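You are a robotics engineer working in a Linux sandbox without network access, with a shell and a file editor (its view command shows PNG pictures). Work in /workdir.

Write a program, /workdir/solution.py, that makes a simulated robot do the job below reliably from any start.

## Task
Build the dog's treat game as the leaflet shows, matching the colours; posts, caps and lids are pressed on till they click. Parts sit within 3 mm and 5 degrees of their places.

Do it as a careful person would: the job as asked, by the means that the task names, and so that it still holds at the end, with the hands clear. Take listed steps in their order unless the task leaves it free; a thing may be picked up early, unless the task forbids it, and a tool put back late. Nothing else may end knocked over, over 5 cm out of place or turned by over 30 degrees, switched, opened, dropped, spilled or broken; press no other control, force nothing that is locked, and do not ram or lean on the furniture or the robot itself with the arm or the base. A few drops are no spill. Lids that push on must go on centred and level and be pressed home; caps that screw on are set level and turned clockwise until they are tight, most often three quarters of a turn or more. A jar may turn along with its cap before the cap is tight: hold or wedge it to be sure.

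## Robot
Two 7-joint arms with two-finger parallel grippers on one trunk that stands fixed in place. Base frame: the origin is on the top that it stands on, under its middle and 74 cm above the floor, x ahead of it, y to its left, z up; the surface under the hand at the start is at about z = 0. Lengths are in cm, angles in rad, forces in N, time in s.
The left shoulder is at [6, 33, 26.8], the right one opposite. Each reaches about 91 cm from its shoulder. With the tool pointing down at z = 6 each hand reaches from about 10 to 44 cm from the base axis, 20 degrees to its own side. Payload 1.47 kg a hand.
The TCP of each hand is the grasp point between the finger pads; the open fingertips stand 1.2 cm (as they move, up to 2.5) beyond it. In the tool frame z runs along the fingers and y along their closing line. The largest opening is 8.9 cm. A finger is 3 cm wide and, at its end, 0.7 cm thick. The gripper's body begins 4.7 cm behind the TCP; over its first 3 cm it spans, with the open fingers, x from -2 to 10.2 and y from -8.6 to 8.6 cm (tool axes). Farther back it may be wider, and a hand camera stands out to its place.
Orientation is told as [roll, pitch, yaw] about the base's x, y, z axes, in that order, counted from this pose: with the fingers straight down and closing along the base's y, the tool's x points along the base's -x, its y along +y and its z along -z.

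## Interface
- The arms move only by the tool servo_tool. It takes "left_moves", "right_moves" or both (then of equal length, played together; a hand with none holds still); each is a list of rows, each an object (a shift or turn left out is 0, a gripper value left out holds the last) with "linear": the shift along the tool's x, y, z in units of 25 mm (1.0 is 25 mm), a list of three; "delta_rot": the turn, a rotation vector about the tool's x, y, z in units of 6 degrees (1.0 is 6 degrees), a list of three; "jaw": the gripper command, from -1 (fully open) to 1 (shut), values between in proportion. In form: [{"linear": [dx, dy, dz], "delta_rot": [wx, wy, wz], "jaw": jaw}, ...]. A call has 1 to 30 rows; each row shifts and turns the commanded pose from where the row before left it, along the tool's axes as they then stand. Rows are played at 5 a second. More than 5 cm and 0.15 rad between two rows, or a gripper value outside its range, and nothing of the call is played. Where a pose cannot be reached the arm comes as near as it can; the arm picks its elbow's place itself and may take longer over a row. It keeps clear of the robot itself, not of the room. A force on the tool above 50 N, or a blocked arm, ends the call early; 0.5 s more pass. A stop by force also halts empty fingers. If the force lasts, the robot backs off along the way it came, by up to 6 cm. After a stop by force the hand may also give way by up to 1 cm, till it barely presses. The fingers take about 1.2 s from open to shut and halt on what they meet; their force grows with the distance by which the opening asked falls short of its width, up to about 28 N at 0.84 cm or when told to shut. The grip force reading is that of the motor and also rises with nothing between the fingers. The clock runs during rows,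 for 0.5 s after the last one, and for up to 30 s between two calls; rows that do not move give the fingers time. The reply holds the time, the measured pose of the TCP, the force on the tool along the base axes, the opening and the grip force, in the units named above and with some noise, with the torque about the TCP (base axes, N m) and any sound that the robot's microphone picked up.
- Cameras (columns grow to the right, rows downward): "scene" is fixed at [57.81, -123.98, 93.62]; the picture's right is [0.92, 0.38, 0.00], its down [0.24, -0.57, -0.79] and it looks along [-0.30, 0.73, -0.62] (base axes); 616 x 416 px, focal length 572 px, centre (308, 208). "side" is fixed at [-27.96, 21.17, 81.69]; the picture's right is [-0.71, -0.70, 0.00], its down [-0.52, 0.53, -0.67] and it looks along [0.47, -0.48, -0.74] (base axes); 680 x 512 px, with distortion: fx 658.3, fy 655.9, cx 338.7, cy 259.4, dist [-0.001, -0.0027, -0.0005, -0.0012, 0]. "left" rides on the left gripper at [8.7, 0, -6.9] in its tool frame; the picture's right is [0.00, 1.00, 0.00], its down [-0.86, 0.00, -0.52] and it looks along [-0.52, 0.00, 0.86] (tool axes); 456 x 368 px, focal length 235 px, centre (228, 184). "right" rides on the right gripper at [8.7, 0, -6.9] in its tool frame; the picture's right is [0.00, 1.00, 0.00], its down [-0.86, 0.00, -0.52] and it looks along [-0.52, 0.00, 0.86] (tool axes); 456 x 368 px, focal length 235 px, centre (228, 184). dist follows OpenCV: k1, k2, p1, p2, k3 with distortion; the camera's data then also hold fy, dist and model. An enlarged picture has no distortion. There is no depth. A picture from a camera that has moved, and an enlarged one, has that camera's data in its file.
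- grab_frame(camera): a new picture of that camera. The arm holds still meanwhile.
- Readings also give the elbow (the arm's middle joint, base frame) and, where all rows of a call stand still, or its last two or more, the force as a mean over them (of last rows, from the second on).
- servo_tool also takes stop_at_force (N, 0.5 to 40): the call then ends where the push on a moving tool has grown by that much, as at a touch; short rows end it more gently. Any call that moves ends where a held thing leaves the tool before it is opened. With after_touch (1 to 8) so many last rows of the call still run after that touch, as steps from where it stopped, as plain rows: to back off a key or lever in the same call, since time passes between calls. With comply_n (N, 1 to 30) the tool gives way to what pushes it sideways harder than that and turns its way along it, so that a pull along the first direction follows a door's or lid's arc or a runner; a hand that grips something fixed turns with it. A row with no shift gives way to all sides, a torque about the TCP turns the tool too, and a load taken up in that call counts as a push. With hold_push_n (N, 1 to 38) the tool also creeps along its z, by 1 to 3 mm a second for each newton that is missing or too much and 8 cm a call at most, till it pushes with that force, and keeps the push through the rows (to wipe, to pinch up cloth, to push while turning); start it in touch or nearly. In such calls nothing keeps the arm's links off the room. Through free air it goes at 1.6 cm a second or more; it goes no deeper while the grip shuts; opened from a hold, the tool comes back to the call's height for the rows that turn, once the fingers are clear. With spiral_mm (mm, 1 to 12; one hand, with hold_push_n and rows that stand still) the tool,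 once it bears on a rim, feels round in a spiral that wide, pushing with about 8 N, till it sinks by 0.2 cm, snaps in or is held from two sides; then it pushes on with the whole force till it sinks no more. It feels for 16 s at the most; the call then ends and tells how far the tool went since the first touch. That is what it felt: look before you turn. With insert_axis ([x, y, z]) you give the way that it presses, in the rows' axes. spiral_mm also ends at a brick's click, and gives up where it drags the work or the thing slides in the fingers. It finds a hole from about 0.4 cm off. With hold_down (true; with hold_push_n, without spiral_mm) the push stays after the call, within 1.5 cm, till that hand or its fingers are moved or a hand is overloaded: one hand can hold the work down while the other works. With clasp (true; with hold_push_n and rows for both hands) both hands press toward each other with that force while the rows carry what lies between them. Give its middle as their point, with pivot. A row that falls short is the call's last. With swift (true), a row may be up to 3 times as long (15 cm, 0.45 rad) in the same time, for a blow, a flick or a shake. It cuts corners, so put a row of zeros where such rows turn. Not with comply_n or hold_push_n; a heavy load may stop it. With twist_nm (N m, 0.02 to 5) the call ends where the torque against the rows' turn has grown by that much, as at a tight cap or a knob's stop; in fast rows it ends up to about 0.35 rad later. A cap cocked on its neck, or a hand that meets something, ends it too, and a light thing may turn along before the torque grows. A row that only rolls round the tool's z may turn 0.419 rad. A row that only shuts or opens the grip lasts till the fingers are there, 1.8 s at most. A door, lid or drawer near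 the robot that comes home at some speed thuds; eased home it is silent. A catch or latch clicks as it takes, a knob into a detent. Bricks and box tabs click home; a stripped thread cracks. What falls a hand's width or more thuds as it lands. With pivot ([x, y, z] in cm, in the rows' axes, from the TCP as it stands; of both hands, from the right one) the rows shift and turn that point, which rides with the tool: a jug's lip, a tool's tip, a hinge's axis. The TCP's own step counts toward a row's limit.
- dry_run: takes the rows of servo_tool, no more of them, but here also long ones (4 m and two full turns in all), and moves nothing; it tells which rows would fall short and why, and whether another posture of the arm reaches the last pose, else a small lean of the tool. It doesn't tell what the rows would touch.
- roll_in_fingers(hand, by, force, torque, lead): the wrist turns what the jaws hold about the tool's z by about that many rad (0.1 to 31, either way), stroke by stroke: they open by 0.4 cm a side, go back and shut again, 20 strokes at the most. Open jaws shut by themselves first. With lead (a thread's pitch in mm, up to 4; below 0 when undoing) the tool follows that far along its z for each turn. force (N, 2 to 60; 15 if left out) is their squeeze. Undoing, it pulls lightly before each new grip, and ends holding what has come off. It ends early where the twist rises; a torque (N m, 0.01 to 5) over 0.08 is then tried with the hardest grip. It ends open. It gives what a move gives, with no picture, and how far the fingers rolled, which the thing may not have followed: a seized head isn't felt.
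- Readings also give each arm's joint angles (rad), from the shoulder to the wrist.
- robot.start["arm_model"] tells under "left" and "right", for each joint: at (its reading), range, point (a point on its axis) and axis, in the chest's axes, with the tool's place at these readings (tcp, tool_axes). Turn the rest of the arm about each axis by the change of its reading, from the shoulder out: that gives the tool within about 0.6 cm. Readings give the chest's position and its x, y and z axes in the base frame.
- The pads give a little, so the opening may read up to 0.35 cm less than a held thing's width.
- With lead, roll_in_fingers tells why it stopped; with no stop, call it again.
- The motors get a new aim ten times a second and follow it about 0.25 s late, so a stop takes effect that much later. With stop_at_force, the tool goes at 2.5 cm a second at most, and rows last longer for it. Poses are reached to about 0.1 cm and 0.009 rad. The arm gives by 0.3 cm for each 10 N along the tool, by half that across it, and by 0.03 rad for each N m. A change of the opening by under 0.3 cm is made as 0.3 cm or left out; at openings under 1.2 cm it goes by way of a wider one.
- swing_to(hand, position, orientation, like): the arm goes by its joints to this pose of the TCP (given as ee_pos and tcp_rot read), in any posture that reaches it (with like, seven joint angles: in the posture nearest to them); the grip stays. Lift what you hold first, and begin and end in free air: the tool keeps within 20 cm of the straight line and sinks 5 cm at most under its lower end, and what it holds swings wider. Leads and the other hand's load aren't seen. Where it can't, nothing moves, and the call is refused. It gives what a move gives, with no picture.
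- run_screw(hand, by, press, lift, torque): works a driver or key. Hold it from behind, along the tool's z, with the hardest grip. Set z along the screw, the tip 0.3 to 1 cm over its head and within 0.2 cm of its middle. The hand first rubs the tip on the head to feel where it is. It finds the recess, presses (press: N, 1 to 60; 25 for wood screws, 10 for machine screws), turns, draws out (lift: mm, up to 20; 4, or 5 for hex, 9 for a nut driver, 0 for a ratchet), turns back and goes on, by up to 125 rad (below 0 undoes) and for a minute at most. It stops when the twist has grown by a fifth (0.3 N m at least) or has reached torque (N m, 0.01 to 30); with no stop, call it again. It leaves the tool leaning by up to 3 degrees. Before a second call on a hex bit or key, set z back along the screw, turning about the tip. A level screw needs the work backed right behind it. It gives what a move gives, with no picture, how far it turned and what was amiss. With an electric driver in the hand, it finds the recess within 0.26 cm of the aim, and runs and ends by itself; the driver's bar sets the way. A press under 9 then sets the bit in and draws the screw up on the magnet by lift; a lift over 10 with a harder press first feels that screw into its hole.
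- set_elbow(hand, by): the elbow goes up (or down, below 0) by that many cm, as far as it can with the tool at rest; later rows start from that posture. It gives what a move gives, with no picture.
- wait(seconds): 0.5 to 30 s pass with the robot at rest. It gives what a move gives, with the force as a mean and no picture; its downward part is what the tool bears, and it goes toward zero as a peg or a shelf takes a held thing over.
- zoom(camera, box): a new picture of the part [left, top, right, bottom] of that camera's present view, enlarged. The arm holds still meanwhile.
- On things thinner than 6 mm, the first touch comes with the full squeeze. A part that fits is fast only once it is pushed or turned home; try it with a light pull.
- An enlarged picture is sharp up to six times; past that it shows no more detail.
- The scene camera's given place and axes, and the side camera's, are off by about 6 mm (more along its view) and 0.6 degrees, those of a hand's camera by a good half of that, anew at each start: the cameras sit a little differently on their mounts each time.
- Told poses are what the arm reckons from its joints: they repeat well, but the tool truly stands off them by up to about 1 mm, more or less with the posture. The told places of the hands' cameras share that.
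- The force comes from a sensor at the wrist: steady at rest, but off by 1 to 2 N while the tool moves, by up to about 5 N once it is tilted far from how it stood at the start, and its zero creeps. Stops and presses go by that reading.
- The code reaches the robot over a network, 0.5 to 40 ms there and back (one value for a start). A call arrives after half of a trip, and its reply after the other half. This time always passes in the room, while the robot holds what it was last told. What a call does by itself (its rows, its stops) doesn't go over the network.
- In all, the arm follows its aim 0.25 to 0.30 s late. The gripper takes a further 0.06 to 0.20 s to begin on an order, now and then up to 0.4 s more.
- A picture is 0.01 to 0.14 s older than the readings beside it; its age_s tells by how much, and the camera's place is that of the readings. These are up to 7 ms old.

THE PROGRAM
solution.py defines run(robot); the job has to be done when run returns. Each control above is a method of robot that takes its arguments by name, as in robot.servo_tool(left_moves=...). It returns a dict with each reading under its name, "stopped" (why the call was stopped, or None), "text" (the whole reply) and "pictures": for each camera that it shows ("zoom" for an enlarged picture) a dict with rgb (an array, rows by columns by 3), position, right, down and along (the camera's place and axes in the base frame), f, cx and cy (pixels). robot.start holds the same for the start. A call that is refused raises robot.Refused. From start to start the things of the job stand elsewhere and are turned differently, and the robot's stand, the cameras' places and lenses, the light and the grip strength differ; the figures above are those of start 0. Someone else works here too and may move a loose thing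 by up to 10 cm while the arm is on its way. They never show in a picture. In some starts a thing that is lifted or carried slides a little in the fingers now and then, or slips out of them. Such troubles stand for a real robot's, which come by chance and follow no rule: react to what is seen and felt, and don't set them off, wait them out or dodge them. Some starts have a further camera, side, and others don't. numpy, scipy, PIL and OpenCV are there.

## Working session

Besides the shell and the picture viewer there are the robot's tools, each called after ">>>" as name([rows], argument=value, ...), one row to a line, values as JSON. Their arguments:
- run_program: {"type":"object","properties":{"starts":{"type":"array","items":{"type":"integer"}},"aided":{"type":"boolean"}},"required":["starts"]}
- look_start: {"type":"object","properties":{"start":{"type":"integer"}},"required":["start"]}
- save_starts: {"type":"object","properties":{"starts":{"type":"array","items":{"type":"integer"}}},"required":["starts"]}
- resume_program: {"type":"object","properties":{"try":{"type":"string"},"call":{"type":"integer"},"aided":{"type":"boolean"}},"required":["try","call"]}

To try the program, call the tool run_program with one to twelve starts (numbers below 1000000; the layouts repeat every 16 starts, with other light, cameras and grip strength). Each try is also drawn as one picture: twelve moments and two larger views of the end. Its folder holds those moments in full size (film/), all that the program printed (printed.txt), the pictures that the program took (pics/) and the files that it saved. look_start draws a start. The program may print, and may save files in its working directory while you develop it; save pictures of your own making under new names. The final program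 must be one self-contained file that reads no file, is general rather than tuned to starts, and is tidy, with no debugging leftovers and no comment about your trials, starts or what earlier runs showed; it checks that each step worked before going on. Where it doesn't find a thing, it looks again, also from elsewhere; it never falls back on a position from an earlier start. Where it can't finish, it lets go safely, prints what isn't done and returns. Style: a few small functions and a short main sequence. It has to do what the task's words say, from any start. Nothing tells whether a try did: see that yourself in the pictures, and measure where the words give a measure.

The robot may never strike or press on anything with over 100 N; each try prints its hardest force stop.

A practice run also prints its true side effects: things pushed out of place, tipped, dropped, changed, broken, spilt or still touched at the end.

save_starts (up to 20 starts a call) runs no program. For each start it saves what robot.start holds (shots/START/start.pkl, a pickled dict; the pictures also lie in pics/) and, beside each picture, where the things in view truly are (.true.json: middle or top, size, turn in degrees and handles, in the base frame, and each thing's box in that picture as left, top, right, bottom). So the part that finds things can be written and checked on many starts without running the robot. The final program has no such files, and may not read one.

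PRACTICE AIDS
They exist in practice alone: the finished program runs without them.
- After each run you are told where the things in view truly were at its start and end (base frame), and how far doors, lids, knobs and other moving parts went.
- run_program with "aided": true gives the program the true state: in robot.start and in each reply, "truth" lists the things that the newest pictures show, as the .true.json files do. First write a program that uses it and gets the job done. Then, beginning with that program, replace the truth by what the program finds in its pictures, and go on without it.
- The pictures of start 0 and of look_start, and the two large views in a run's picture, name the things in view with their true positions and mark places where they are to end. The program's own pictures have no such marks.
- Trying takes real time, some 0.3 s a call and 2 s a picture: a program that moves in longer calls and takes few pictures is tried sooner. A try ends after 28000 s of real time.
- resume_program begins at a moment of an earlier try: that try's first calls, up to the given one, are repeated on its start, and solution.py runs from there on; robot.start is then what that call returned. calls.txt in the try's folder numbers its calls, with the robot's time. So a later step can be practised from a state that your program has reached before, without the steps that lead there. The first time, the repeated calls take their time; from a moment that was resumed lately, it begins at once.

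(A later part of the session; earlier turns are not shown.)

>>> run_program(starts=[7001,7002,7003,7004,7005,7006,7007,7008])

```text
start 7001: the program ran to its end; ended at 874 s after 663 calls; force stops 0; side effects: none; picture: runs/084_start7001/film.png
truly, at the start (base frame, cm): treat game board middle [30.5, -23.7, 1.4], turned -65.0 degrees; green cup middle [35.3, -45.9, 2.3], turned 59.0 degrees; green cup middle [42.7, -54.3, 2.3], turned 80.0 degrees; green cup middle [40.4, -64.8, 2.3], turned 73.0 degrees; treat tube middle [20.0, -48.1, 5.0], turned -56.0 degrees; treat tube middle [21.4, -62.2, 5.0], turned -77.0 degrees; red post middle [9.9, 0.2, 6.0], turned -96.0 degrees; red post cap middle [19.6, 15.5, 1.0], turned -74.0 degrees; yellow post middle [11.4, 5.5, 6.0], turned -101.0 degrees; yellow post cap middle [22.1, 9.0, 1.0], turned -86.0 degrees; blue post middle [11.4, -11.7, 6.0], turned -68.0 degrees; blue post cap middle [15.6, -2.6, 1.0], turned -88.0 degrees; orange lid middle [37.4, -0.4, 0.8], turned 92.0 degrees; orange lid middle [46.2, 1.2, 0.8], turned 77.0 degrees; leaflet middle [62.1, -24.0, 13.3], turned -90.0 degrees
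truly, at the end (base frame, cm): treat game board middle [30.7, -23.8, 1.4], turned -65.0 degrees; green cup middle [30.8, -34.4, 4.2], turned -52.0 degrees; green cup middle [22.6, -16.8, 4.2], turned -81.0 degrees; green cup middle [26.8, -25.5, 4.2], turned 5.0 degrees; treat tube middle [36.3, -26.4, 9.1], turned -65.0 degrees; treat tube middle [32.3, -17.9, 9.1], turned 115.0 degrees; red post middle [30.3, -13.4, 6.9], turned -65.0 degrees; red post cap middle [30.3, -13.4, 12.7], turned 115.0 degrees; yellow post middle [34.3, -22.1, 6.9], turned 115.0 degrees; yellow post cap middle [34.3, -22.1, 12.8], turned 115.0 degrees; blue post middle [38.3, -30.8, 6.9], turned 116.0 degrees; blue post cap middle [38.3, -30.8, 12.7], turned -155.0 degrees; orange lid middle [32.3, -17.9, 13.8], turned 151.0 degrees; orange lid middle [36.3, -26.4, 13.8], turned -17.0 degrees
The game is built.

start 7002: the program ran to its end; ended at 943 s after 693 calls; force stops 0; side effects: none; picture: runs/084_start7002/film.png
truly, at the start (base frame, cm): treat game board middle [23.7, -23.0, 1.4], turned -81.0 degrees; green cup middle [29.2, -43.3, 2.3], turned 101.0 degrees; green cup middle [35.5, -56.5, 2.3], turned 71.0 degrees; green cup middle [30.6, -66.9, 2.3], turned 81.0 degrees; treat tube middle [18.5, -46.7, 5.0], turned -70.0 degrees; treat tube middle [21.7, -64.3, 5.0], turned -118.0 degrees; red post middle [17.4, 15.8, 6.0], turned -114.0 degrees; red post cap middle [15.8, 6.2, 1.0], turned -51.0 degrees; yellow post middle [8.7, 2.8, 6.0], turned -57.0 degrees; yellow post cap middle [24.3, 4.5, 1.0], turned -85.0 degrees; blue post middle [12.5, -3.2, 6.0], turned -115.0 degrees; blue post cap middle [20.0, -1.6, 1.0], turned -84.0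 degrees; orange lid middle [43.5, -0.8, 0.8], turned 98.0 degrees; orange lid middle [26.5, 14.3, 0.8], turned 107.0 degrees; leaflet middle [62.0, -23.5, 13.3], turned -98.0 degrees
truly, at the end (base frame, cm): treat game board middle [23.7, -23.0, 1.4], turned -81.0 degrees; green cup middle [21.1, -33.1, 4.2], turned 113.0 degrees; green cup middle [19.6, -23.8, 4.2], turned -22.0 degrees; green cup middle [17.9, -14.1, 4.2], turned -81.0 degrees; treat tube middle [28.5, -27.2, 9.1], turned 99.0 degrees; treat tube middle [26.9, -17.7, 9.1], turned 99.0 degrees; red post middle [26.1, -12.8, 6.9], turned -81.0 degrees; red post cap middle [26.1, -12.8, 12.7], turned 9.0 degrees; yellow post middle [27.7, -22.3, 6.9], turned -81.0 degrees; yellow post cap middle [27.7, -22.3, 12.7], turned -81.0 degrees; blue post middle [29.2, -31.8, 6.9], turned 99.0 degrees; blue post cap middle [29.2, -31.8, 12.7], turned 99.0 degrees; orange lid middle [26.9, -17.7, 13.8], turned 162.0 degrees; orange lid middle [28.5, -27.2, 13.8], turned 136.0 degrees
The game is built.

start 7003: the program ran to its end; ended at 1049 s after 805 calls; force stops 0; side effects: none; picture: runs/084_start7003/film.png
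truly, at the start (base frame, cm): treat game board middle [34.3, -27.8, 1.4], turned -108.0 degrees; green cup middle [34.6, -50.6, 2.3], turned 75.0 degrees; green cup middle [41.5, -59.5, 2.3], turned 76.0 degrees; green cup middle [32.5, -66.1, 2.3], turned 120.0 degrees; treat tube middle [15.4, -53.4, 5.0], turned -89.0 degrees; treat tube middle [24.2, -56.1, 5.0], turned -108.0 degrees; red post middle [16.9, 5.4, 6.0], turned -124.0 degrees; red post cap middle [27.2, 9.2, 1.0], turned -119.0 degrees; yellow post middle [12.2, -1.4, 6.0], turned -55.0 degrees; yellow post cap middle [34.5, 2.4, 1.0], turned -99.0 degrees; blue post middle [24.5, -4.9, 6.0], turned -54.0 degrees; blue post cap middle [31.9, -5.1, 1.0], turned -71.0 degrees; orange lid middle [42.9, -5.5, 0.8], turned 79.0 degrees; orange lid middle [52.2, 4.2, 0.8], turned 125.0 degrees; leaflet middle [62.4, -28.8, 13.3], turned -96.0 degrees
truly, at the end (base frame, cm): treat game board middle [34.3, -28.0, 1.4], turned -108.0 degrees; green cup middle [27.2, -35.9, 4.2], turned -48.0 degrees; green cup middle [33.2, -17.6, 4.2], turned -137.0 degrees; green cup middle [30.2, -26.8, 4.2], turned -51.0 degrees; treat tube middle [36.6, -34.0, 9.1], turned 72.0 degrees; treat tube middle [39.6, -24.8, 9.1], turned 72.0 degrees; red post middle [41.1, -20.1, 6.9], turned -108.0 degrees; red post cap middle [41.1, -20.1, 12.7], turned -108.0 degrees; yellow post middle [38.1, -29.2, 6.9], turned 72.0 degrees; yellow post cap middle [38.1, -29.2, 12.7], turned -108.0 degrees; blue post middle [35.2, -38.4, 6.9], turned -108.0 degrees; blue post cap middle [35.2, -38.4, 12.7], turned -18.0 degrees; orange lid middle [39.6, -24.8, 13.8], turned 102.0 degrees; orange lid middle [36.6, -33.9,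 13.8], turned 167.0 degrees
yellow post: it slipped out of the fingers
yellow post: it slipped out of the fingers
The game is built.

start 7004: the program ran to its end; ended at 931 s after 692 calls; force stops 0; side effects: none; picture: runs/084_start7004/film.png
truly, at the start (base frame, cm): treat game board middle [24.1, -23.1, 1.4], turned -79.0 degrees; green cup middle [30.7, -44.8, 2.3], turned 97.0 degrees; green cup middle [31.8, -56.4, 2.3], turned 90.0 degrees; green cup middle [42.1, -64.8, 2.3], turned 105.0 degrees; treat tube middle [21.9, -48.2, 5.0], turned -98.0 degrees; treat tube middle [13.6, -63.8, 5.0], turned -114.0 degrees; red post middle [10.1, 0.3, 6.0], turned -111.0 degrees; red post cap middle [24.1, 13.2, 1.0], turned -93.0 degrees; yellow post middle [17.0, 8.7, 6.0], turned -114.0 degrees; yellow post cap middle [29.3, 3.3, 1.0], turned -63.0 degrees; blue post middle [17.6, -0.8, 6.0], turned -77.0 degrees; blue post cap middle [39.2, -9.8, 1.0], turned -109.0 degrees; orange lid middle [47.8, -3.0, 0.8], turned 78.0 degrees; orange lid middle [37.2, 14.5, 0.8], turned 83.0 degrees
truly, at the end (base frame, cm): treat game board middle [24.1, -23.0, 1.4], turned -79.0 degrees; green cup middle [21.7, -33.4, 4.2], turned 18.0 degrees; green cup middle [18.0, -14.3, 4.2], turned -62.0 degrees; green cup middle [19.9, -23.9, 4.2], turned 12.0 degrees; treat tube middle [29.1, -27.0, 9.1], turned 101.0 degrees; treat tube middle [27.2, -17.6, 9.1], turned 101.0 degrees; red post middle [26.2, -12.8, 6.9], turned 101.0 degrees; red post cap middle [26.2, -12.8, 12.7], turned -79.0 degrees; yellow post middle [28.1, -22.3, 6.9], turned -79.0 degrees; yellow post cap middle [28.1, -22.3, 12.7], turned -79.0 degrees;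 blue post middle [29.9, -31.7, 6.9], turned 101.0 degrees; blue post cap middle [29.9, -31.7, 12.7], turned 101.0 degrees; orange lid middle [27.2, -17.6, 13.8], turned 155.0 degrees; orange lid middle [29.0, -27.0, 13.8], turned 116.0 degrees
yellow cap: it is not where it was
The game is built.

start 7005: the program ran to its end; ended at 960 s after 712 calls; force stops 0; side effects: none; picture: runs/084_start7005/film.png
truly, at the start (base frame, cm): treat game board middle [25.8, -22.1, 1.4], turned -92.0 degrees; green cup middle [36.1, -43.4, 2.3], turned 86.0 degrees; green cup middle [31.0, -56.7, 2.3], turned 86.0 degrees; green cup middle [30.9, -68.8, 2.3], turned 93.0 degrees; treat tube middle [19.6, -45.2, 5.0], turned -87.0 degrees; treat tube middle [22.0, -57.2, 5.0], turned -82.0 degrees; red post middle [8.4, 6.3, 6.0], turned -56.0 degrees; red post cap middle [17.0, 7.8, 1.0], turned -98.0 degrees; yellow post middle [9.1, -7.3, 6.0], turned -124.0 degrees; yellow post cap middle [20.1, -3.2, 1.0], turned -94.0 degrees; blue post middle [8.5, -15.0, 6.0], turned -67.0 degrees; blue post cap middle [29.9, 1.0, 1.0], turned -88.0 degrees; orange lid middle [41.3, 2.3, 0.8], turned 72.0 degrees; orange lid middle [40.3, 10.6, 0.8], turned 64.0 degrees; leaflet middle [55.0, -24.7, 13.3], turned -81.0 degrees
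truly, at the end (base frame, cm): treat game board middle [25.7, -21.7, 1.4], turned -91.0 degrees; green cup middle [21.4, -21.5, 4.2], turned -111.0 degrees; green cup middle [21.2, -31.1, 4.2], turned 113.0 degrees; green cup middle [21.7, -11.9, 4.2], turned -73.0 degrees; treat tube middle [29.8, -17.1, 9.1], turned 89.0 degrees; treat tube middle [29.7, -26.6, 9.1], turned 89.0 degrees; red post middle [29.9, -12.1, 6.9], turned -91.0 degrees; red post cap middle [29.9, -12.1, 12.7], turned -91.0 degrees; yellow post middle [29.7, -21.7, 6.9], turned 89.0 degrees; yellow post cap middle [29.7, -21.7, 12.8], turned -91.0 degrees; blue post middle [29.5, -31.3, 6.9], turned -91.0 degrees; blue post cap middle [29.5, -31.3, 12.7], turned -91.0 degrees; orange lid middle [29.8, -17.1, 13.8], turned 89.0 degrees; orange lid middle [29.7, -26.6, 13.8], turned 98.0 degrees
The game is built.

start 7006: the program ran to its end; ended at 921 s after 686 calls; force stops 0; side effects: none; picture: runs/084_start7006/film.png
truly, at the start (base frame, cm): treat game board middle [24.0, -26.5, 1.4], turned -92.0 degrees; green cup middle [38.2, -35.4, 2.3], turned 62.0 degrees; green cup middle [39.3, -44.3, 2.3], turned 94.0 degrees; green cup middle [33.6, -66.2, 2.3], turned 117.0 degrees; treat tube middle [16.8, -48.6, 5.0], turned -58.0 degrees; treat tube middle [14.1, -62.6, 5.0], turned -85.0 degrees; red post middle [12.4, 9.9, 6.0], turned -83.0 degrees; red post cap middle [21.5, 11.0, 1.0], turned -113.0 degrees; yellow post middle [9.3, -6.2, 6.0], turned -61.0 degrees; yellow post cap middle [41.3, -6.8, 1.0], turned -77.0 degrees; blue post middle [15.0, -7.2, 6.0], turned -61.0 degrees; blue post cap middle [22.6, -6.9, 1.0], turned -103.0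 degrees; orange lid middle [37.5, 3.0, 0.8], turned 98.0 degrees; orange lid middle [46.2, 9.8, 0.8], turned 105.0 degrees; leaflet middle [59.2, -32.8, 13.3], turned -83.0 degrees
truly, at the end (base frame, cm): treat game board middle [24.0, -26.4, 1.4], turned -91.0 degrees; green cup middle [19.9, -16.7, 4.2], turned -150.0 degrees; green cup middle [19.7, -26.2, 4.2], turned -43.0 degrees; green cup middle [19.5, -35.8, 4.2], turned 163.0 degrees; treat tube middle [27.9, -31.4, 9.1], turned 89.0 degrees; treat tube middle [28.1, -21.7, 9.1], turned 89.0 degrees; red post middle [28.2, -16.9, 6.9], turned -91.0 degrees; red post cap middle [28.2, -16.9, 12.7], turned -91.0 degrees; yellow post middle [28.0, -26.5, 6.9], turned -92.0 degrees; yellow post cap middle [28.0, -26.5, 12.7], turned -2.0 degrees; blue post middle [27.8, -36.1, 6.9], turned 89.0 degrees; blue post cap middle [27.8, -36.1, 12.7], turned 89.0 degrees; orange lid middle [28.1, -21.7, 13.8], turned 154.0 degrees; orange lid middle [27.9, -31.4, 13.8], turned 161.0 degrees
The game is built.

start 7007: the program ran to its end; ended at 1032 s after 783 calls; force stops 0; side effects: none; picture: runs/084_start7007/film.png
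truly, at the start (base frame, cm): treat game board middle [29.7, -25.7, 1.4], turned -78.0 degrees; green cup middle [32.1, -47.4, 2.3], turned 110.0 degrees; green cup middle [31.1, -55.3, 2.3], turned 81.0 degrees; green cup middle [32.8, -65.3, 2.3], turned 114.0 degrees; treat tube middle [20.0, -50.1, 5.0], turned -108.0 degrees; treat tube middle [8.4, -62.7, 5.0], turned -126.0 degrees; red post middle [18.8, 14.9, 6.0], turned -56.0 degrees; red post cap middle [16.2, 4.5, 1.0], turned -98.0 degrees; yellow post middle [14.0, -8.1, 6.0], turned -114.0 degrees; yellow post cap middle [27.0, 7.1, 1.0], turned -86.0 degrees; blue post middle [22.3, -5.2, 6.0], turned -111.0 degrees; blue post cap middle [26.6, 0.8, 1.0], turned -86.0 degrees; orange lid middle [43.2, -2.1, 0.8], turned 79.0 degrees; orange lid middle [33.2, 11.1, 0.8], turned 91.0 degrees; leaflet middle [54.2, -29.4, 13.3], turned -95.0 degrees
truly, at the end (base frame, cm): treat game board middle [29.7, -25.6, 1.4], turned -78.0 degrees; green cup middle [27.4, -36.0, 4.2], turned -1.0 degrees; green cup middle [23.4, -17.0, 4.2], turned -81.0 degrees; green cup middle [25.4, -26.5, 4.2], turned -38.0 degrees; treat tube middle [32.7, -20.3, 9.1], turned 102.0 degrees; treat tube middle [34.6, -29.4, 9.1], turned -78.0 degrees; red post middle [31.7, -15.4, 6.9], turned -78.0 degrees; red post cap middle [31.7, -15.4, 12.7], turned -78.0 degrees; yellow post middle [33.6, -24.8, 6.9], turned -79.0 degrees; yellow post cap middle [33.6, -24.8, 12.7], turned -79.0 degrees; blue post middle [35.6, -34.2, 6.9], turned 102.0 degrees; blue post cap middle [35.6, -34.2, 12.7], turned 102.0 degrees; orange lid middle [34.6, -29.4, 13.8], turned -34.0 degrees; orange lid middle [32.7, -20.3, 13.8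], turned 121.0 degrees
blue post: it slipped out of the fingers
tube: it slipped out of the fingers
The game is built.

start 7008: the program ran to its end; ended at 1003 s after 766 calls; force stops 0; side effects: none; picture: runs/084_start7008/film.png
truly, at the start (base frame, cm): treat game board middle [27.2, -27.0, 1.4], turned -91.0 degrees; green cup middle [33.1, -47.0, 2.3], turned 82.0 degrees; green cup middle [32.3, -54.8, 2.3], turned 71.0 degrees; green cup middle [23.0, -58.8, 2.3], turned 129.0 degrees; treat tube middle [22.1, -48.7, 5.0], turned -74.0 degrees; treat tube middle [8.7, -62.0, 5.0], turned -79.0 degrees; red post middle [11.9, 0.7, 6.0], turned -62.0 degrees; red post cap middle [26.6, 15.2, 1.0], turned -108.0 degrees; yellow post middle [22.6, 8.8, 6.0], turned -110.0 degrees; yellow post cap middle [21.0, -0.1, 1.0], turned -88.0 degrees; blue post middle [15.1, -4.7, 6.0], turned -101.0 degrees; blue post cap middle [40.0, -9.6, 1.0], turned -117.0 degrees; orange lid middle [30.3, -7.6, 0.8], turned 99.0 degrees; orange lid middle [45.2, -0.3, 0.8], turned 118.0 degrees; leaflet middle [61.7, -22.0, 13.3], turned -88.0 degrees
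truly, at the end (base frame, cm): treat game board middle [26.3, -26.8, 1.4], turned -91.0 degrees; green cup middle [22.1, -17.0, 4.2], turned -82.0 degrees; green cup middle [21.9, -26.7, 4.2], turned -35.0 degrees; green cup middle [21.7, -36.5, 4.2], turned 103.0 degrees; treat tube middle [30.4, -22.1, 9.1], turned 89.0 degrees; treat tube middle [30.2, -31.6, 9.1], turned -91.0 degrees; red post middle [30.5, -17.3, 6.9], turned -92.0 degrees; red post cap middle [30.5, -17.3, 12.7], turned -93.0 degrees; yellow post middle [30.3, -26.9, 6.9], turned -91.0 degrees; yellow post cap middle [30.3, -26.9, 12.7], turned -92.0 degrees; blue post middle [30.0, -36.5, 6.9], turned 89.0 degrees; blue post cap middle [30.0, -36.5, 12.7], turned 89.0 degrees; orange lid middle [30.2, -31.6, 13.8], turned -61.0 degrees; orange lid middle [30.4, -22.1, 13.8], turned 169.0 degrees
orange lid: it did not go in
The game is built.
```

>>> run_program(starts=[7009,7010,7011,7012,7013,7014,7015,7016])

```text
start 7009: the program ran to its end; ended at 879 s after 657 calls; force stops 0; side effects: none; picture: runs/085_start7009/film.png
truly, at the start (base frame, cm): treat game board middle [30.5, -23.7, 1.4], turned -73.0 degrees; green cup middle [28.2, -47.1, 2.3], turned 91.0 degrees; green cup middle [41.1, -48.0, 2.3], turned 95.0 degrees; green cup middle [41.4, -65.6, 2.3], turned 118.0 degrees; treat tube middle [15.3, -50.3, 5.0], turned -53.0 degrees; treat tube middle [15.8, -61.8, 5.0], turned -63.0 degrees; red post middle [9.2, 11.3, 6.0], turned -66.0 degrees; red post cap middle [25.6, 14.7, 1.0], turned -115.0 degrees; yellow post middle [22.2, 8.5, 6.0], turned -125.0 degrees; yellow post cap middle [29.5, 4.0, 1.0], turned -86.0 degrees; blue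 post middle [22.5, 2.6, 6.0], turned -61.0 degrees; blue post cap middle [28.0, -3.0, 1.0], turned -90.0 degrees; orange lid middle [43.2, -1.9, 0.8], turned 94.0 degrees; orange lid middle [32.9, 12.1, 0.8], turned 86.0 degrees; leaflet middle [56.4, -38.9, 13.3], turned -91.0 degrees
truly, at the end (base frame, cm): treat game board middle [30.4, -23.5, 1.4], turned -73.0 degrees; green cup middle [26.3, -24.7, 4.2], turned -87.0 degrees; green cup middle [23.4, -15.6, 4.2], turned -48.0 degrees; green cup middle [29.1, -34.0, 4.2], turned 43.0 degrees; treat tube middle [35.7, -26.7, 9.1], turned -73.0 degrees; treat tube middle [32.9, -17.7, 9.1], turned 107.0 degrees; red post middle [31.4, -13.1, 6.9], turned -73.0 degrees; red post cap middle [31.4, -13.1, 12.7], turned -163.0 degrees; yellow post middle [34.2, -22.3, 6.9], turned 107.0 degrees; yellow post cap middle [34.2, -22.3, 12.7], turned -72.0 degrees; blue post middle [37.1, -31.5, 6.9], turned 108.0 degrees; blue post cap middle [37.1, -31.5, 12.7], turned 107.0 degrees; orange lid middle [32.8, -17.7, 13.8], turned 168.0 degrees; orange lid middle [35.7, -26.7, 13.8], turned -56.0 degrees
The game is built.

start 7010: the program ran to its end; ended at 925 s after 680 calls; force stops 0; side effects: none; picture: runs/085_start7010/film.png
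truly, at the start (base frame, cm): treat game board middle [27.7, -22.5, 1.4], turned -83.0 degrees; green cup middle [22.8, -48.1, 2.3], turned 89.0 degrees; green cup middle [40.2, -56.3, 2.3], turned 123.0 degrees; green cup middle [34.4, -65.0, 2.3], turned 92.0 degrees; treat tube middle [14.2, -46.1, 5.0], turned -98.0 degrees; treat tube middle [17.2, -61.5, 5.0], turned -114.0 degrees; red post middle [8.6, 5.0, 6.0], turned -65.0 degrees; red post cap middle [26.1, 14.6, 1.0], turned -114.0 degrees; yellow post middle [12.9, -5.1, 6.0], turned -69.0 degrees; yellow post cap middle [25.6, 7.9, 1.0], turned -66.0 degrees; blue post middle [9.9, -11.3, 6.0], turned -129.0 degrees; blue post cap middle [18.9, -0.9, 1.0], turned -62.0 degrees; orange lid middle [30.9, -1.8, 0.8], turned 94.0 degrees; orange lid middle [35.7, 13.8, 0.8], turned 70.0 degrees; leaflet middle [56.6, -22.7, 13.3], turned -97.0 degrees
truly, at the end (base frame, cm): treat game board middle [27.7, -22.6, 1.4], turned -83.0 degrees; green cup middle [23.5, -23.3, 4.2], turned -70.0 degrees; green cup middle [22.3, -13.5, 4.2], turned -50.0 degrees; green cup middle [24.6, -32.8, 4.2], turned 21.0 degrees; treat tube middle [32.4, -27.1, 9.1], turned 97.0 degrees; treat tube middle [31.1, -17.4, 9.1], turned 97.0 degrees; red post middle [30.5, -12.6, 6.9], turned -83.0 degrees; red post cap middle [30.5, -12.6, 12.7], turned -84.0 degrees; yellow post middle [31.7, -22.2, 6.9], turned -83.0 degrees; yellow post cap middle [31.7, -22.2, 12.8], turned 7.0 degrees; blue post middle [32.9, -31.7, 6.9], turned 97.0 degrees; blue post cap middle [32.9, -31.7, 12.7], turned -173.0 degrees; orange lid middle [31.1, -17.4, 13.8], turned 103.0 degrees; orange lid middle [32.4, -27.1, 13.8], turned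 110.0 degrees
The game is built.

start 7011: the program ran to its end; ended at 989 s after 736 calls; force stops 0; side effects: none; picture: runs/085_start7011/film.png
truly, at the start (base frame, cm): treat game board middle [45.2, -0.8, 1.4], turned -178.0 degrees; green cup middle [22.8, -10.5, 2.3], turned 19.0 degrees; green cup middle [20.9, -0.6, 2.3], turned 19.0 degrees; green cup middle [5.1, 9.0, 2.3], turned -20.0 degrees; treat tube middle [22.2, 13.1, 5.0], turned 158.0 degrees; treat tube middle [12.1, 20.8, 5.0], turned 178.0 degrees; red post middle [69.6, 23.4, 6.0], turned -176.0 degrees; red post cap middle [71.7, 12.4, 1.0], turned -146.0 degrees; yellow post middle [79.2, 10.2, 6.0], turned 150.0 degrees; yellow post cap middle [79.0, 3.6, 1.0], turned 159.0 degrees; blue post middle [61.4, 17.6, 6.0], turned 154.0 degrees; blue post cap middle [65.3, 5.8, 1.0], turned 179.0 degrees; orange lid middle [69.0, -0.8, 0.8], turned -6.0 degrees; orange lid middle [79.7, -6.1, 0.8], turned -12.0 degrees; leaflet middle [55.3, -25.9, 13.3], turned -167.0 degrees
truly, at the end (base frame, cm): treat game board middle [45.2, -0.9, 1.4], turned -177.0 degrees; green cup middle [45.0, 3.4, 4.2], turned 129.0 degrees; green cup middle [54.7, 3.9, 4.2], turned 139.0 degrees; green cup middle [35.4, 3.0, 4.2], turned -14.0 degrees; treat tube middle [50.3, -4.7, 9.1], turned -177.0 degrees; treat tube middle [40.6, -5.1, 9.1], turned 3.0 degrees; red post middle [55.0, -4.4, 6.9], turned -177.0 degrees; red post cap middle [55.0, -4.4, 12.8], turned -177.0 degrees; yellow post middle [45.4, -4.9, 6.9], turned -177.0 degrees; yellow post cap middle [45.4, -4.9, 12.7], turned -177.0 degrees; blue post middle [35.8, -5.3, 6.9], turned -177.0 degrees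; blue post cap middle [35.8, -5.3, 12.7], turned -88.0 degrees; orange lid middle [50.3, -4.7, 13.8], turned 54.0 degrees; orange lid middle [40.6, -5.1, 13.8], turned 97.0 degrees
tube: it slipped out of the fingers
orange lid: it is not where it was
The game is built.

start 7012: the program ran to its end; ended at 896 s after 692 calls; force stops 0; side effects: none; picture: runs/085_start7012/film.png
truly, at the start (base frame, cm): treat game board middle [25.8, -26.7, 1.4], turned -81.0 degrees; green cup middle [37.3, -48.9, 2.3], turned 88.0 degrees; green cup middle [29.9, -55.5, 2.3], turned 114.0 degrees; green cup middle [24.7, -64.4, 2.3], turned 61.0 degrees; treat tube middle [17.4, -49.6, 5.0], turned -98.0 degrees; treat tube middle [14.2, -62.3, 5.0], turned -99.0 degrees; red post middle [12.4, 8.0, 6.0], turned -99.0 degrees; red post cap middle [17.8, 0.6, 1.0], turned -62.0 degrees; yellow post middle [10.2, -5.2, 6.0], turned -94.0 degrees; yellow post cap middle [16.3, -6.3, 1.0], turned -71.0 degrees; blue post middle [10.3, -10.4, 6.0], turned -86.0 degrees; blue post cap middle [34.3, -6.1, 1.0], turned -54.0 degrees; orange lid middle [27.3, 5.5, 0.8], turned 71.0 degrees; orange lid middle [39.3, 1.0, 0.8], turned 81.0 degrees; leaflet middle [57.6, -24.0, 13.3], turned -82.0 degrees
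truly, at the end (base frame, cm): treat game board middle [25.9, -26.8, 1.4], turned -81.0 degrees; green cup middle [20.1, -17.9, 4.2], turned -100.0 degrees; green cup middle [23.2, -37.0, 4.2], turned 31.0 degrees; green cup middle [21.8, -27.5, 4.2], turned 159.0 degrees; treat tube middle [30.7, -30.8, 9.1], turned -81.0 degrees; treat tube middle [29.2, -21.5, 9.1], turned 100.0 degrees; red post middle [28.3, -16.6, 6.9], turned -81.0 degrees; red post cap middle [28.3, -16.6, 12.7], turned 9.0 degrees; yellow post middle [29.9, -26.1, 6.9], turned -81.0 degrees; yellow post cap middle [29.9, -26.1, 12.7], turned -81.0 degrees; blue post middle [31.5, -35.6, 6.9], turned 100.0 degrees; blue post cap middle [31.5, -35.6, 12.7], turned -170.0 degrees; orange lid middle [29.2, -21.5, 13.8], turned 108.0 degrees; orange lid middle [30.7, -30.8, 13.8], turned -49.0 degrees
red cap: it is not where it was
The game is built.

start 7013: the program ran to its end; ended at 932 s after 715 calls; force stops 0; side effects: none; picture: runs/085_start7013/film.png
truly, at the start (base frame, cm): treat game board middle [30.7, -23.3, 1.4], turned -89.0 degrees; green cup middle [39.6, -44.7, 2.3], turned 98.0 degrees; green cup middle [34.6, -53.0, 2.3], turned 56.0 degrees; green cup middle [40.6, -65.6, 2.3], turned 67.0 degrees; treat tube middle [17.8, -47.4, 5.0], turned -114.0 degrees; treat tube middle [19.7, -61.0, 5.0], turned -101.0 degrees; red post middle [12.6, 11.3, 6.0], turned -113.0 degrees; red post cap middle [20.8, 10.8, 1.0], turned -98.0 degrees; yellow post middle [12.6, -8.6, 6.0], turned -94.0 degrees; yellow post cap middle [27.0, 5.3, 1.0], turned -87.0 degrees; blue post middle [20.7, 0.9, 6.0], turned -84.0 degrees; blue post cap middle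 [26.1, -4.2, 1.0], turned -101.0 degrees; orange lid middle [33.3, -3.5, 0.8], turned 112.0 degrees; orange lid middle [29.7, 13.5, 0.8], turned 120.0 degrees; leaflet middle [59.9, -30.1, 13.3], turned -81.0 degrees
truly, at the end (base frame, cm): treat game board middle [30.8, -23.3, 1.4], turned -89.0 degrees; green cup middle [26.3, -13.7, 4.2], turned -82.0 degrees; green cup middle [26.4, -23.2, 4.2], turned -166.0 degrees; green cup middle [26.6, -33.0, 4.2], turned -36.0 degrees; treat tube middle [34.8, -28.0, 9.1], turned 91.0 degrees; treat tube middle [34.7, -18.4, 9.1], turned 91.0 degrees; red post middle [34.7, -13.6, 6.9], turned 91.0 degrees; red post cap middle [34.7, -13.6, 12.7], turned -89.0 degrees; yellow post middle [34.8, -23.2, 6.9], turned -90.0 degrees; yellow post cap middle [34.8, -23.2, 12.7], turned -90.0 degrees; blue post middle [34.9, -32.8, 6.9], turned 91.0 degrees; blue post cap middle [34.9, -32.8, 12.7], turned 91.0 degrees; orange lid middle [34.9, -28.0, 13.8], turned 114.0 degrees; orange lid middle [34.6, -18.4, 13.8], turned 147.0 degrees
green cup: it is not where it was
The game is built.

start 7014: the program ran to its end; ended at 886 s after 671 calls; force stops 0; side effects: none; picture: runs/085_start7014/film.png
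truly, at the start (base frame, cm): treat game board middle [31.4, -28.8, 1.4], turned -93.0 degrees; green cup middle [28.0, -52.5, 2.3], turned 51.0 degrees; green cup middle [38.0, -55.6, 2.3], turned 65.0 degrees; green cup middle [34.7, -64.8, 2.3], turned 90.0 degrees; treat tube middle [10.1, -46.7, 5.0], turned -74.0 degrees; treat tube middle [15.4, -63.3, 5.0], turned -104.0 degrees; red post middle [8.2, -4.6, 6.0], turned -102.0 degrees; red post cap middle [28.2, 8.6, 1.0], turned -97.0 degrees; yellow post middle [18.5, 1.6, 6.0], turned -87.0 degrees; yellow post cap middle [21.9, -8.3, 1.0], turned -88.0 degrees; blue post middle [16.0, -18.4, 6.0], turned -78.0 degrees; blue post cap middle [29.6, -4.8, 1.0], turned -83.0 degrees; orange lid middle [44.2, -7.1, 0.8], turned 59.0 degrees; orange lid middle [28.3, 2.3, 0.8], turned 89.0 degrees; leaflet middle [60.3, -33.5, 13.3], turned -89.0 degrees
truly, at the end (base frame, cm): treat game board middle [31.4, -28.7, 1.4], turned -93.0 degrees; green cup middle [26.5, -38.1, 4.2], turned -64.0 degrees; green cup middle [27.8, -18.8, 4.2], turned -133.0 degrees; green cup middle [27.2, -28.4, 4.2], turned -87.0 degrees; treat tube middle [35.1, -33.9, 9.1], turned -93.0 degrees; treat tube middle [35.7, -24.2, 9.1], turned 87.0 degrees; red post middle [36.0, -19.3, 6.9], turned -93.0 degrees; red post cap middle [36.0, -19.3, 12.7], turned -93.0 degrees; yellow post middle [35.4, -28.9, 6.9], turned -94.0 degrees; yellow post cap middle [35.4, -28.9, 12.7], turned -94.0 degrees; blue post middle [34.8, -38.5, 6.9], turned 87.0 degrees; blue post cap middle [34.8, -38.5, 12.8], turned 87.0 degrees; orange lid middle [35.8, -24.2, 13.8], turned 113.0 degrees; orange lid middle [35.1, -33.9, 13.8], turned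 113.0 degrees
The game is built.

start 7015: the program ran to its end; ended at 934 s after 718 calls; force stops 0; side effects: none; picture: runs/085_start7015/film.png
truly, at the start (base frame, cm): treat game board middle [24.6, -23.3, 1.4], turned -103.0 degrees; green cup middle [33.8, -45.8, 2.3], turned 106.0 degrees; green cup middle [22.3, -47.2, 2.3], turned 97.0 degrees; green cup middle [39.9, -58.5, 2.3], turned 108.0 degrees; treat tube middle [14.1, -49.5, 5.0], turned -105.0 degrees; treat tube middle [21.9, -62.7, 5.0], turned -78.0 degrees; red post middle [12.3, 11.4, 6.0], turned -73.0 degrees; red post cap middle [23.7, 15.0, 1.0], turned -122.0 degrees; yellow post middle [11.7, 2.5, 6.0], turned -120.0 degrees; yellow post cap middle [41.4, -5.9, 1.0], turned -70.0 degrees; blue post middle [21.4, -2.9, 6.0], turned -90.0 degrees; blue post cap middle [29.1, -0.6, 1.0], turned -88.0 degrees; orange lid middle [43.2, 2.1, 0.8], turned 85.0 degrees; orange lid middle [33.4, 10.6, 0.8], turned 118.0 degrees; leaflet middle [59.7, -24.2, 13.3], turned -93.0 degrees
truly, at the end (base frame, cm): treat game board middle [24.4, -23.4, 1.4], turned -103.0 degrees; green cup middle [20.2, -22.3, 4.2], turned -125.0 degrees; green cup middle [18.0, -31.9, 4.2], turned -59.0 degrees; green cup middle [22.5, -13.1, 4.2], turned -93.0 degrees; treat tube middle [29.5, -19.7, 9.1], turned 77.0 degrees; treat tube middle [27.2, -29.2, 9.1], turned 77.0 degrees; red post middle [30.6, -15.0, 6.9], turned -103.0 degrees; red post cap middle [30.6, -15.0, 12.7], turned -104.0 degrees; yellow post middle [28.3, -24.4, 6.9], turned 77.0 degrees; yellow post cap middle [28.3, -24.4, 12.7], turned -14.0 degrees; blue post middle [26.1, -33.7, 6.9],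 turned -104.0 degrees; blue post cap middle [26.1, -33.7, 12.7], turned -104.0 degrees; orange lid middle [29.5, -19.7, 13.8], turned 122.0 degrees; orange lid middle [27.3, -29.2, 13.8], turned 141.0 degrees
The game is built.

start 7016: the program ran to its end; ended at 1171 s after 899 calls; force stops 0; side effects: none; picture: runs/085_start7016/film.png
truly, at the start (base frame, cm): treat game board middle [33.7, -28.7, 1.4], turned -82.0 degrees; green cup middle [36.4, -49.2, 2.3], turned 66.0 degrees; green cup middle [27.5, -59.3, 2.3], turned 87.0 degrees; green cup middle [40.4, -69.9, 2.3], turned 67.0 degrees; treat tube middle [16.1, -47.7, 5.0], turned -77.0 degrees; treat tube middle [17.1, -66.2, 5.0], turned -73.0 degrees; red post middle [18.1, 9.3, 6.0], turned -126.0 degrees; red post cap middle [26.8, 10.2, 1.0], turned -113.0 degrees; yellow post middle [19.6, -1.5, 6.0], turned -72.0 degrees; yellow post cap middle [31.8, 1.9, 1.0], turned -71.0 degrees; blue post middle [19.6, -8.9, 6.0], turned -110.0 degrees; blue post cap middle [31.1, -8.4, 1.0], turned -93.0 degrees; orange lid middle [39.3, -5.9, 0.8], turned 95.0 degrees; orange lid middle [42.4, 8.1, 0.8], turned 99.0 degrees; leaflet middle [60.8, -19.7, 13.3], turned -78.0 degrees
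truly, at the end (base frame, cm): treat game board middle [33.7, -28.7, 1.4], turned -82.0 degrees; green cup middle [28.1, -19.7, 4.2], turned -115.0 degrees; green cup middle [30.7, -38.9, 4.2], turned 1.0 degrees; green cup middle [29.5, -29.3, 4.2], turned -112.0 degrees; treat tube middle [38.3, -33.0, 9.1], turned -82.0 degrees; treat tube middle [37.1, -23.5, 9.1], turned 98.0 degrees; red post middle [36.4, -18.7, 6.9], turned 98.0 degrees; red post cap middle [36.4, -18.7, 12.7], turned -82.0 degrees; yellow post middle [37.7, -28.2, 6.9], turned -83.0 degrees; yellow post cap middle [37.7, -28.2, 12.7], turned 7.0 degrees; blue post middle [39.0, -37.7, 6.9], turned 98.0 degrees; blue post cap middle [39.0, -37.7, 12.7], turned 98.0 degrees; orange lid middle [37.1, -23.5, 13.8], turned 167.0 degrees; orange lid middle [38.3, -33.0, 13.8], turned -41.0 degrees
red post: it slipped out of the fingers
red post: it slipped out of the fingers
blue post: it slipped out of the fingers
green cup: it slipped out of the fingers
green cup: it slipped out of the fingers
The game is built.
```

```bash
cd /workdir; cat > dev/measure9.py <<'E'
import numpy as np
# board at start | board at end | 3 cups | 2 tubes (yaw) | red, yellow, blue post+cap (yaw) | 2 lids
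D={
7001:"30.5 -23.7 -65|30.7 -23.8 -65|30.8 -34.4 22.6 -16.8 26.8 -25.5|36.3 -26.4 -65 32.3 -17.9 115|30.3 -13.4 -65 30.3 -13.4 115 34.3 -22.1 115 34.3 -22.1 115 38.3 -30.8 116 38.3 -30.8 -155|32.3 -17.9 36.3 -26.4",
7002:"23.7 -23.0 -81|23.7 -23.0 -81|21.1 -33.1 19.6 -23.8 17.9 -14.1|28.5 -27.2 99 26.9 -17.7 99|26.1 -12.8 -81 26.1 -12.8 9 27.7 -22.3 -81 27.7 -22.3 -81 29.2 -31.8 99 29.2 -31.8 99|26.9 -17.7 28.5 -27.2",
7003:"34.3 -27.8 -108|34.3 -28.0 -108|27.2 -35.9 33.2 -17.6 30.2 -26.8|36.6 -34.0 72 39.6 -24.8 72|41.1 -20.1 -108 41.1 -20.1 -108 38.1 -29.2 72 38.1 -29.2 -108 35.2 -38.4 -108 35.2 -38.4 -18|39.6 -24.8 36.6 -33.9",
7004:"24.1 -23.1 -79|24.1 -23.0 -79|21.7 -33.4 18.0 -14.3 19.9 -23.9|29.1 -27.0 101 27.2 -17.6 101|26.2 -12.8 101 26.2 -12.8 -79 28.1 -22.3 -79 28.1 -22.3 -79 29.9 -31.7 101 29.9 -31.7 101|27.2 -17.6 29.0 -27.0",
7005:"25.8 -22.1 -92|25.7 -21.7 -91|21.4 -21.5 21.2 -31.1 21.7 -11.9|29.8 -17.1 89 29.7 -26.6 89|29.9 -12.1 -91 29.9 -12.1 -91 29.7 -21.7 89 29.7 -21.7 -91 29.5 -31.3 -91 29.5 -31.3 -91|29.8 -17.1 29.7 -26.6",
7006:"24.0 -26.5 -92|24.0 -26.4 -91|19.9 -16.7 19.7 -26.2 19.5 -35.8|27.9 -31.4 89 28.1 -21.7 89|28.2 -16.9 -91 28.2 -16.9 -91 28.0 -26.5 -92 28.0 -26.5 -2 27.8 -36.1 89 27.8 -36.1 89|28.1 -21.7 27.9 -31.4",
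7007:"29.7 -25.7 -78|29.7 -25.6 -78|27.4 -36.0 23.4 -17.0 25.4 -26.5|32.7 -20.3 102 34.6 -29.4 -78|31.7 -15.4 -78 31.7 -15.4 -78 33.6 -24.8 -79 33.6 -24.8 -79 35.6 -34.2 102 35.6 -34.2 102|34.6 -29.4 32.7 -20.3",
7008:"27.2 -27.0 -91|26.3 -26.8 -91|22.1 -17.0 21.9 -26.7 21.7 -36.5|30.4 -22.1 89 30.2 -31.6 -91|30.5 -17.3 -92 30.5 -17.3 -93 30.3 -26.9 -91 30.3 -26.9 -92 30.0 -36.5 89 30.0 -36.5 89|30.2 -31.6 30.4 -22.1",
7009:"30.5 -23.7 -73|30.4 -23.5 -73|26.3 -24.7 23.4 -15.6 29.1 -34.0|35.7 -26.7 -73 32.9 -17.7 107|31.4 -13.1 -73 31.4 -13.1 -163 34.2 -22.3 107 34.2 -22.3 -72 37.1 -31.5 108 37.1 -31.5 107|32.8 -17.7 35.7 -26.7",
7010:"27.7 -22.5 -83|27.7 -22.6 -83|23.5 -23.3 22.3 -13.5 24.6 -32.8|32.4 -27.1 97 31.1 -17.4 97|30.5 -12.6 -83 30.5 -12.6 -84 31.7 -22.2 -83 31.7 -22.2 7 32.9 -31.7 97 32.9 -31.7 -173|31.1 -17.4 32.4 -27.1",
7011:"45.2 -0.8 -178|45.2 -0.9 -177|45.0 3.4 54.7 3.9 35.4 3.0|50.3 -4.7 -177 40.6 -5.1 3|55.0 -4.4 -177 55.0 -4.4 -177 45.4 -4.9 -177 45.4 -4.9 -177 35.8 -5.3 -177 35.8 -5.3 -88|50.3 -4.7 40.6 -5.1",
7012:"25.8 -26.7 -81|25.9 -26.8 -81|20.1 -17.9 23.2 -37.0 21.8 -27.5|30.7 -30.8 -81 29.2 -21.5 100|28.3 -16.6 -81 28.3 -16.6 9 29.9 -26.1 -81 29.9 -26.1 -81 31.5 -35.6 100 31.5 -35.6 -170|29.2 -21.5 30.7 -30.8",
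7013:"30.7 -23.3 -89|30.8 -23.3 -89|26.3 -13.7 26.4 -23.2 26.6 -33.0|34.8 -28.0 91 34.7 -18.4 91|34.7 -13.6 91 34.7 -13.6 -89 34.8 -23.2 -90 34.8 -23.2 -90 34.9 -32.8 91 34.9 -32.8 91|34.9 -28.0 34.6 -18.4",
7014:"31.4 -28.8 -93|31.4 -28.7 -93|26.5 -38.1 27.8 -18.8 27.2 -28.4|35.1 -33.9 -93 35.7 -24.2 87|36.0 -19.3 -93 36.0 -19.3 -93 35.4 -28.9 -94 35.4 -28.9 -94 34.8 -38.5 87 34.8 -38.5 87|35.8 -24.2 35.1 -33.9",
7015:"24.6 -23.3 -103|24.4 -23.4 -103|20.2 -22.3 18.0 -31.9 22.5 -13.1|29.5 -19.7 77 27.2 -29.2 77|30.6 -15.0 -103 30.6 -15.0 -104 28.3 -24.4 77 28.3 -24.4 -14 26.1 -33.7 -104 26.1 -33.7 -104|29.5 -19.7 27.3 -29.2",
7016:"33.7 -28.7 -82|33.7 -28.7 -82|28.1 -19.7 30.7 -38.9 29.5 -29.3|38.3 -33.0 -82 37.1 -23.5 98|36.4 -18.7 98 36.4 -18.7 -82 37.7 -28.2 -83 37.7 -28.2 7 39.0 -37.7 98 39.0 -37.7 98|37.1 -23.5 38.3 -33.0"}
for s,t in D.items():
    b0,b,c,tu,p,l=[np.array(x.split(),float) for x in t.split('|')]; a=np.radians(b[2]); R=np.array([[np.cos(a),np.sin(a)],[-np.sin(a),np.cos(a)]])
    loc=lambda q:(q[:,:2]-b[:2])@R.T
    c,tu,p,l=c.reshape(-1,2),tu.reshape(-1,3),p.reshape(-1,3),l.reshape(-1,2)
    def e(q,xs,y): q=loc(q); q=q[np.argsort(q[:,0])]; return 10*np.hypot(q[:,0]-xs,q[:,1]-y).max()
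    pe=10*np.hypot(*(loc(p)-np.c_[np.repeat([-9.6,0,9.6],2),[4]*6]).T).max()
    ang=max(abs((np.r_[tu[:,2],p[::2,2]]-b[2]+90)%180-90).max(),abs((p[1::2,2]-b[2]+45)%90-45).max())
    print(s,f'mm: cups {e(c,[-9.6,0,9.6],-4.32):.1f} tubes {e(tu,[-4.8,4.8],4):.1f} lids {e(l,[-4.8,4.8],4):.1f} posts+caps {pe:.1f}  deg {ang:.0f}  board moved {10*np.hypot(*(b-b0)[:2]):.0f} mm')
E
python3 dev/measure9.py; grep -l "no click\|Not done" runs/08[45]_*/printed.txt; ls runs/085_start7016 runs/085_start7016/film; head -3 runs/085_start7016/calls.txt; cat runs/084_start7008/printed.txt; md5sum solution.py dev/final_v9.py
```

```text
7001 mm: cups 1.8 tubes 1.4 lids 1.4 posts+caps 0.8  deg 1  board moved 2 mm
7002 mm: cups 2.1 tubes 1.3 lids 1.3 posts+caps 1.0  deg 0  board moved 0 mm
7003 mm: cups 1.4 tubes 2.0 lids 1.3 posts+caps 0.7  deg 0  board moved 2 mm
7004 mm: cups 1.5 tubes 1.7 lids 1.2 posts+caps 1.0  deg 0  board moved 1 mm
7005 mm: cups 2.0 tubes 1.3 lids 1.3 posts+caps 0.8  deg 0  board moved 4 mm
7006 mm: cups 1.3 tubes 1.3 lids 1.3 posts+caps 0.4  deg 1  board moved 1 mm
7007 mm: cups 1.3 tubes 2.4 lids 2.4 posts+caps 0.9  deg 1  board moved 1 mm
7008 mm: cups 2.1 tubes 0.7 lids 0.7 posts+caps 1.4  deg 2  board moved 9 mm
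7009 mm: cups 0.7 tubes 2.3 lids 2.3 posts+caps 0.7  deg 1  board moved 2 mm
7010 mm: cups 1.9 tubes 2.7 lids 2.7 posts+caps 0.9  deg 1  board moved 1 mm
7011 mm: cups 1.4 tubes 1.1 lids 1.1 posts+caps 1.0  deg 1  board moved 1 mm
7012 mm: cups 1.7 tubes 1.5 lids 1.5 posts+caps 1.6  deg 1  board moved 1 mm
7013 mm: cups 1.9 tubes 0.9 lids 1.2 posts+caps 0.8  deg 1  board moved 1 mm
7014 mm: cups 2.3 tubes 2.0 lids 2.0 posts+caps 1.1  deg 1  board moved 1 mm
7015 mm: cups 1.5 tubes 2.2 lids 2.4 posts+caps 1.5  deg 1  board moved 2 mm
7016 mm: cups 1.1 tubes 1.5 lids 1.5 posts+caps 1.0  deg 1  board moved 0 mm
runs/085_start7016:
calls.txt
film
film.png
pics
printed.txt
solution.py

runs/085_start7016/film:
00_0s.png
01_31s.png
02_79s.png
03_123s.png
04_197s.png
05_275s.png
06_418s.png
07_576s.png
08_713s.png
09_833s.png
10_1025s.png
11_1171s.png
1 1.2 s servo_tool
2 3.2 s servo_tool
3 4.0 s servo_tool
orange lid: it did not go in
The game is built.
685fc950a1fc4d0aaa93f07c675dfb21  solution.py
685fc950a1fc4d0aaa93f07c675dfb21  dev/final_v9.py
```

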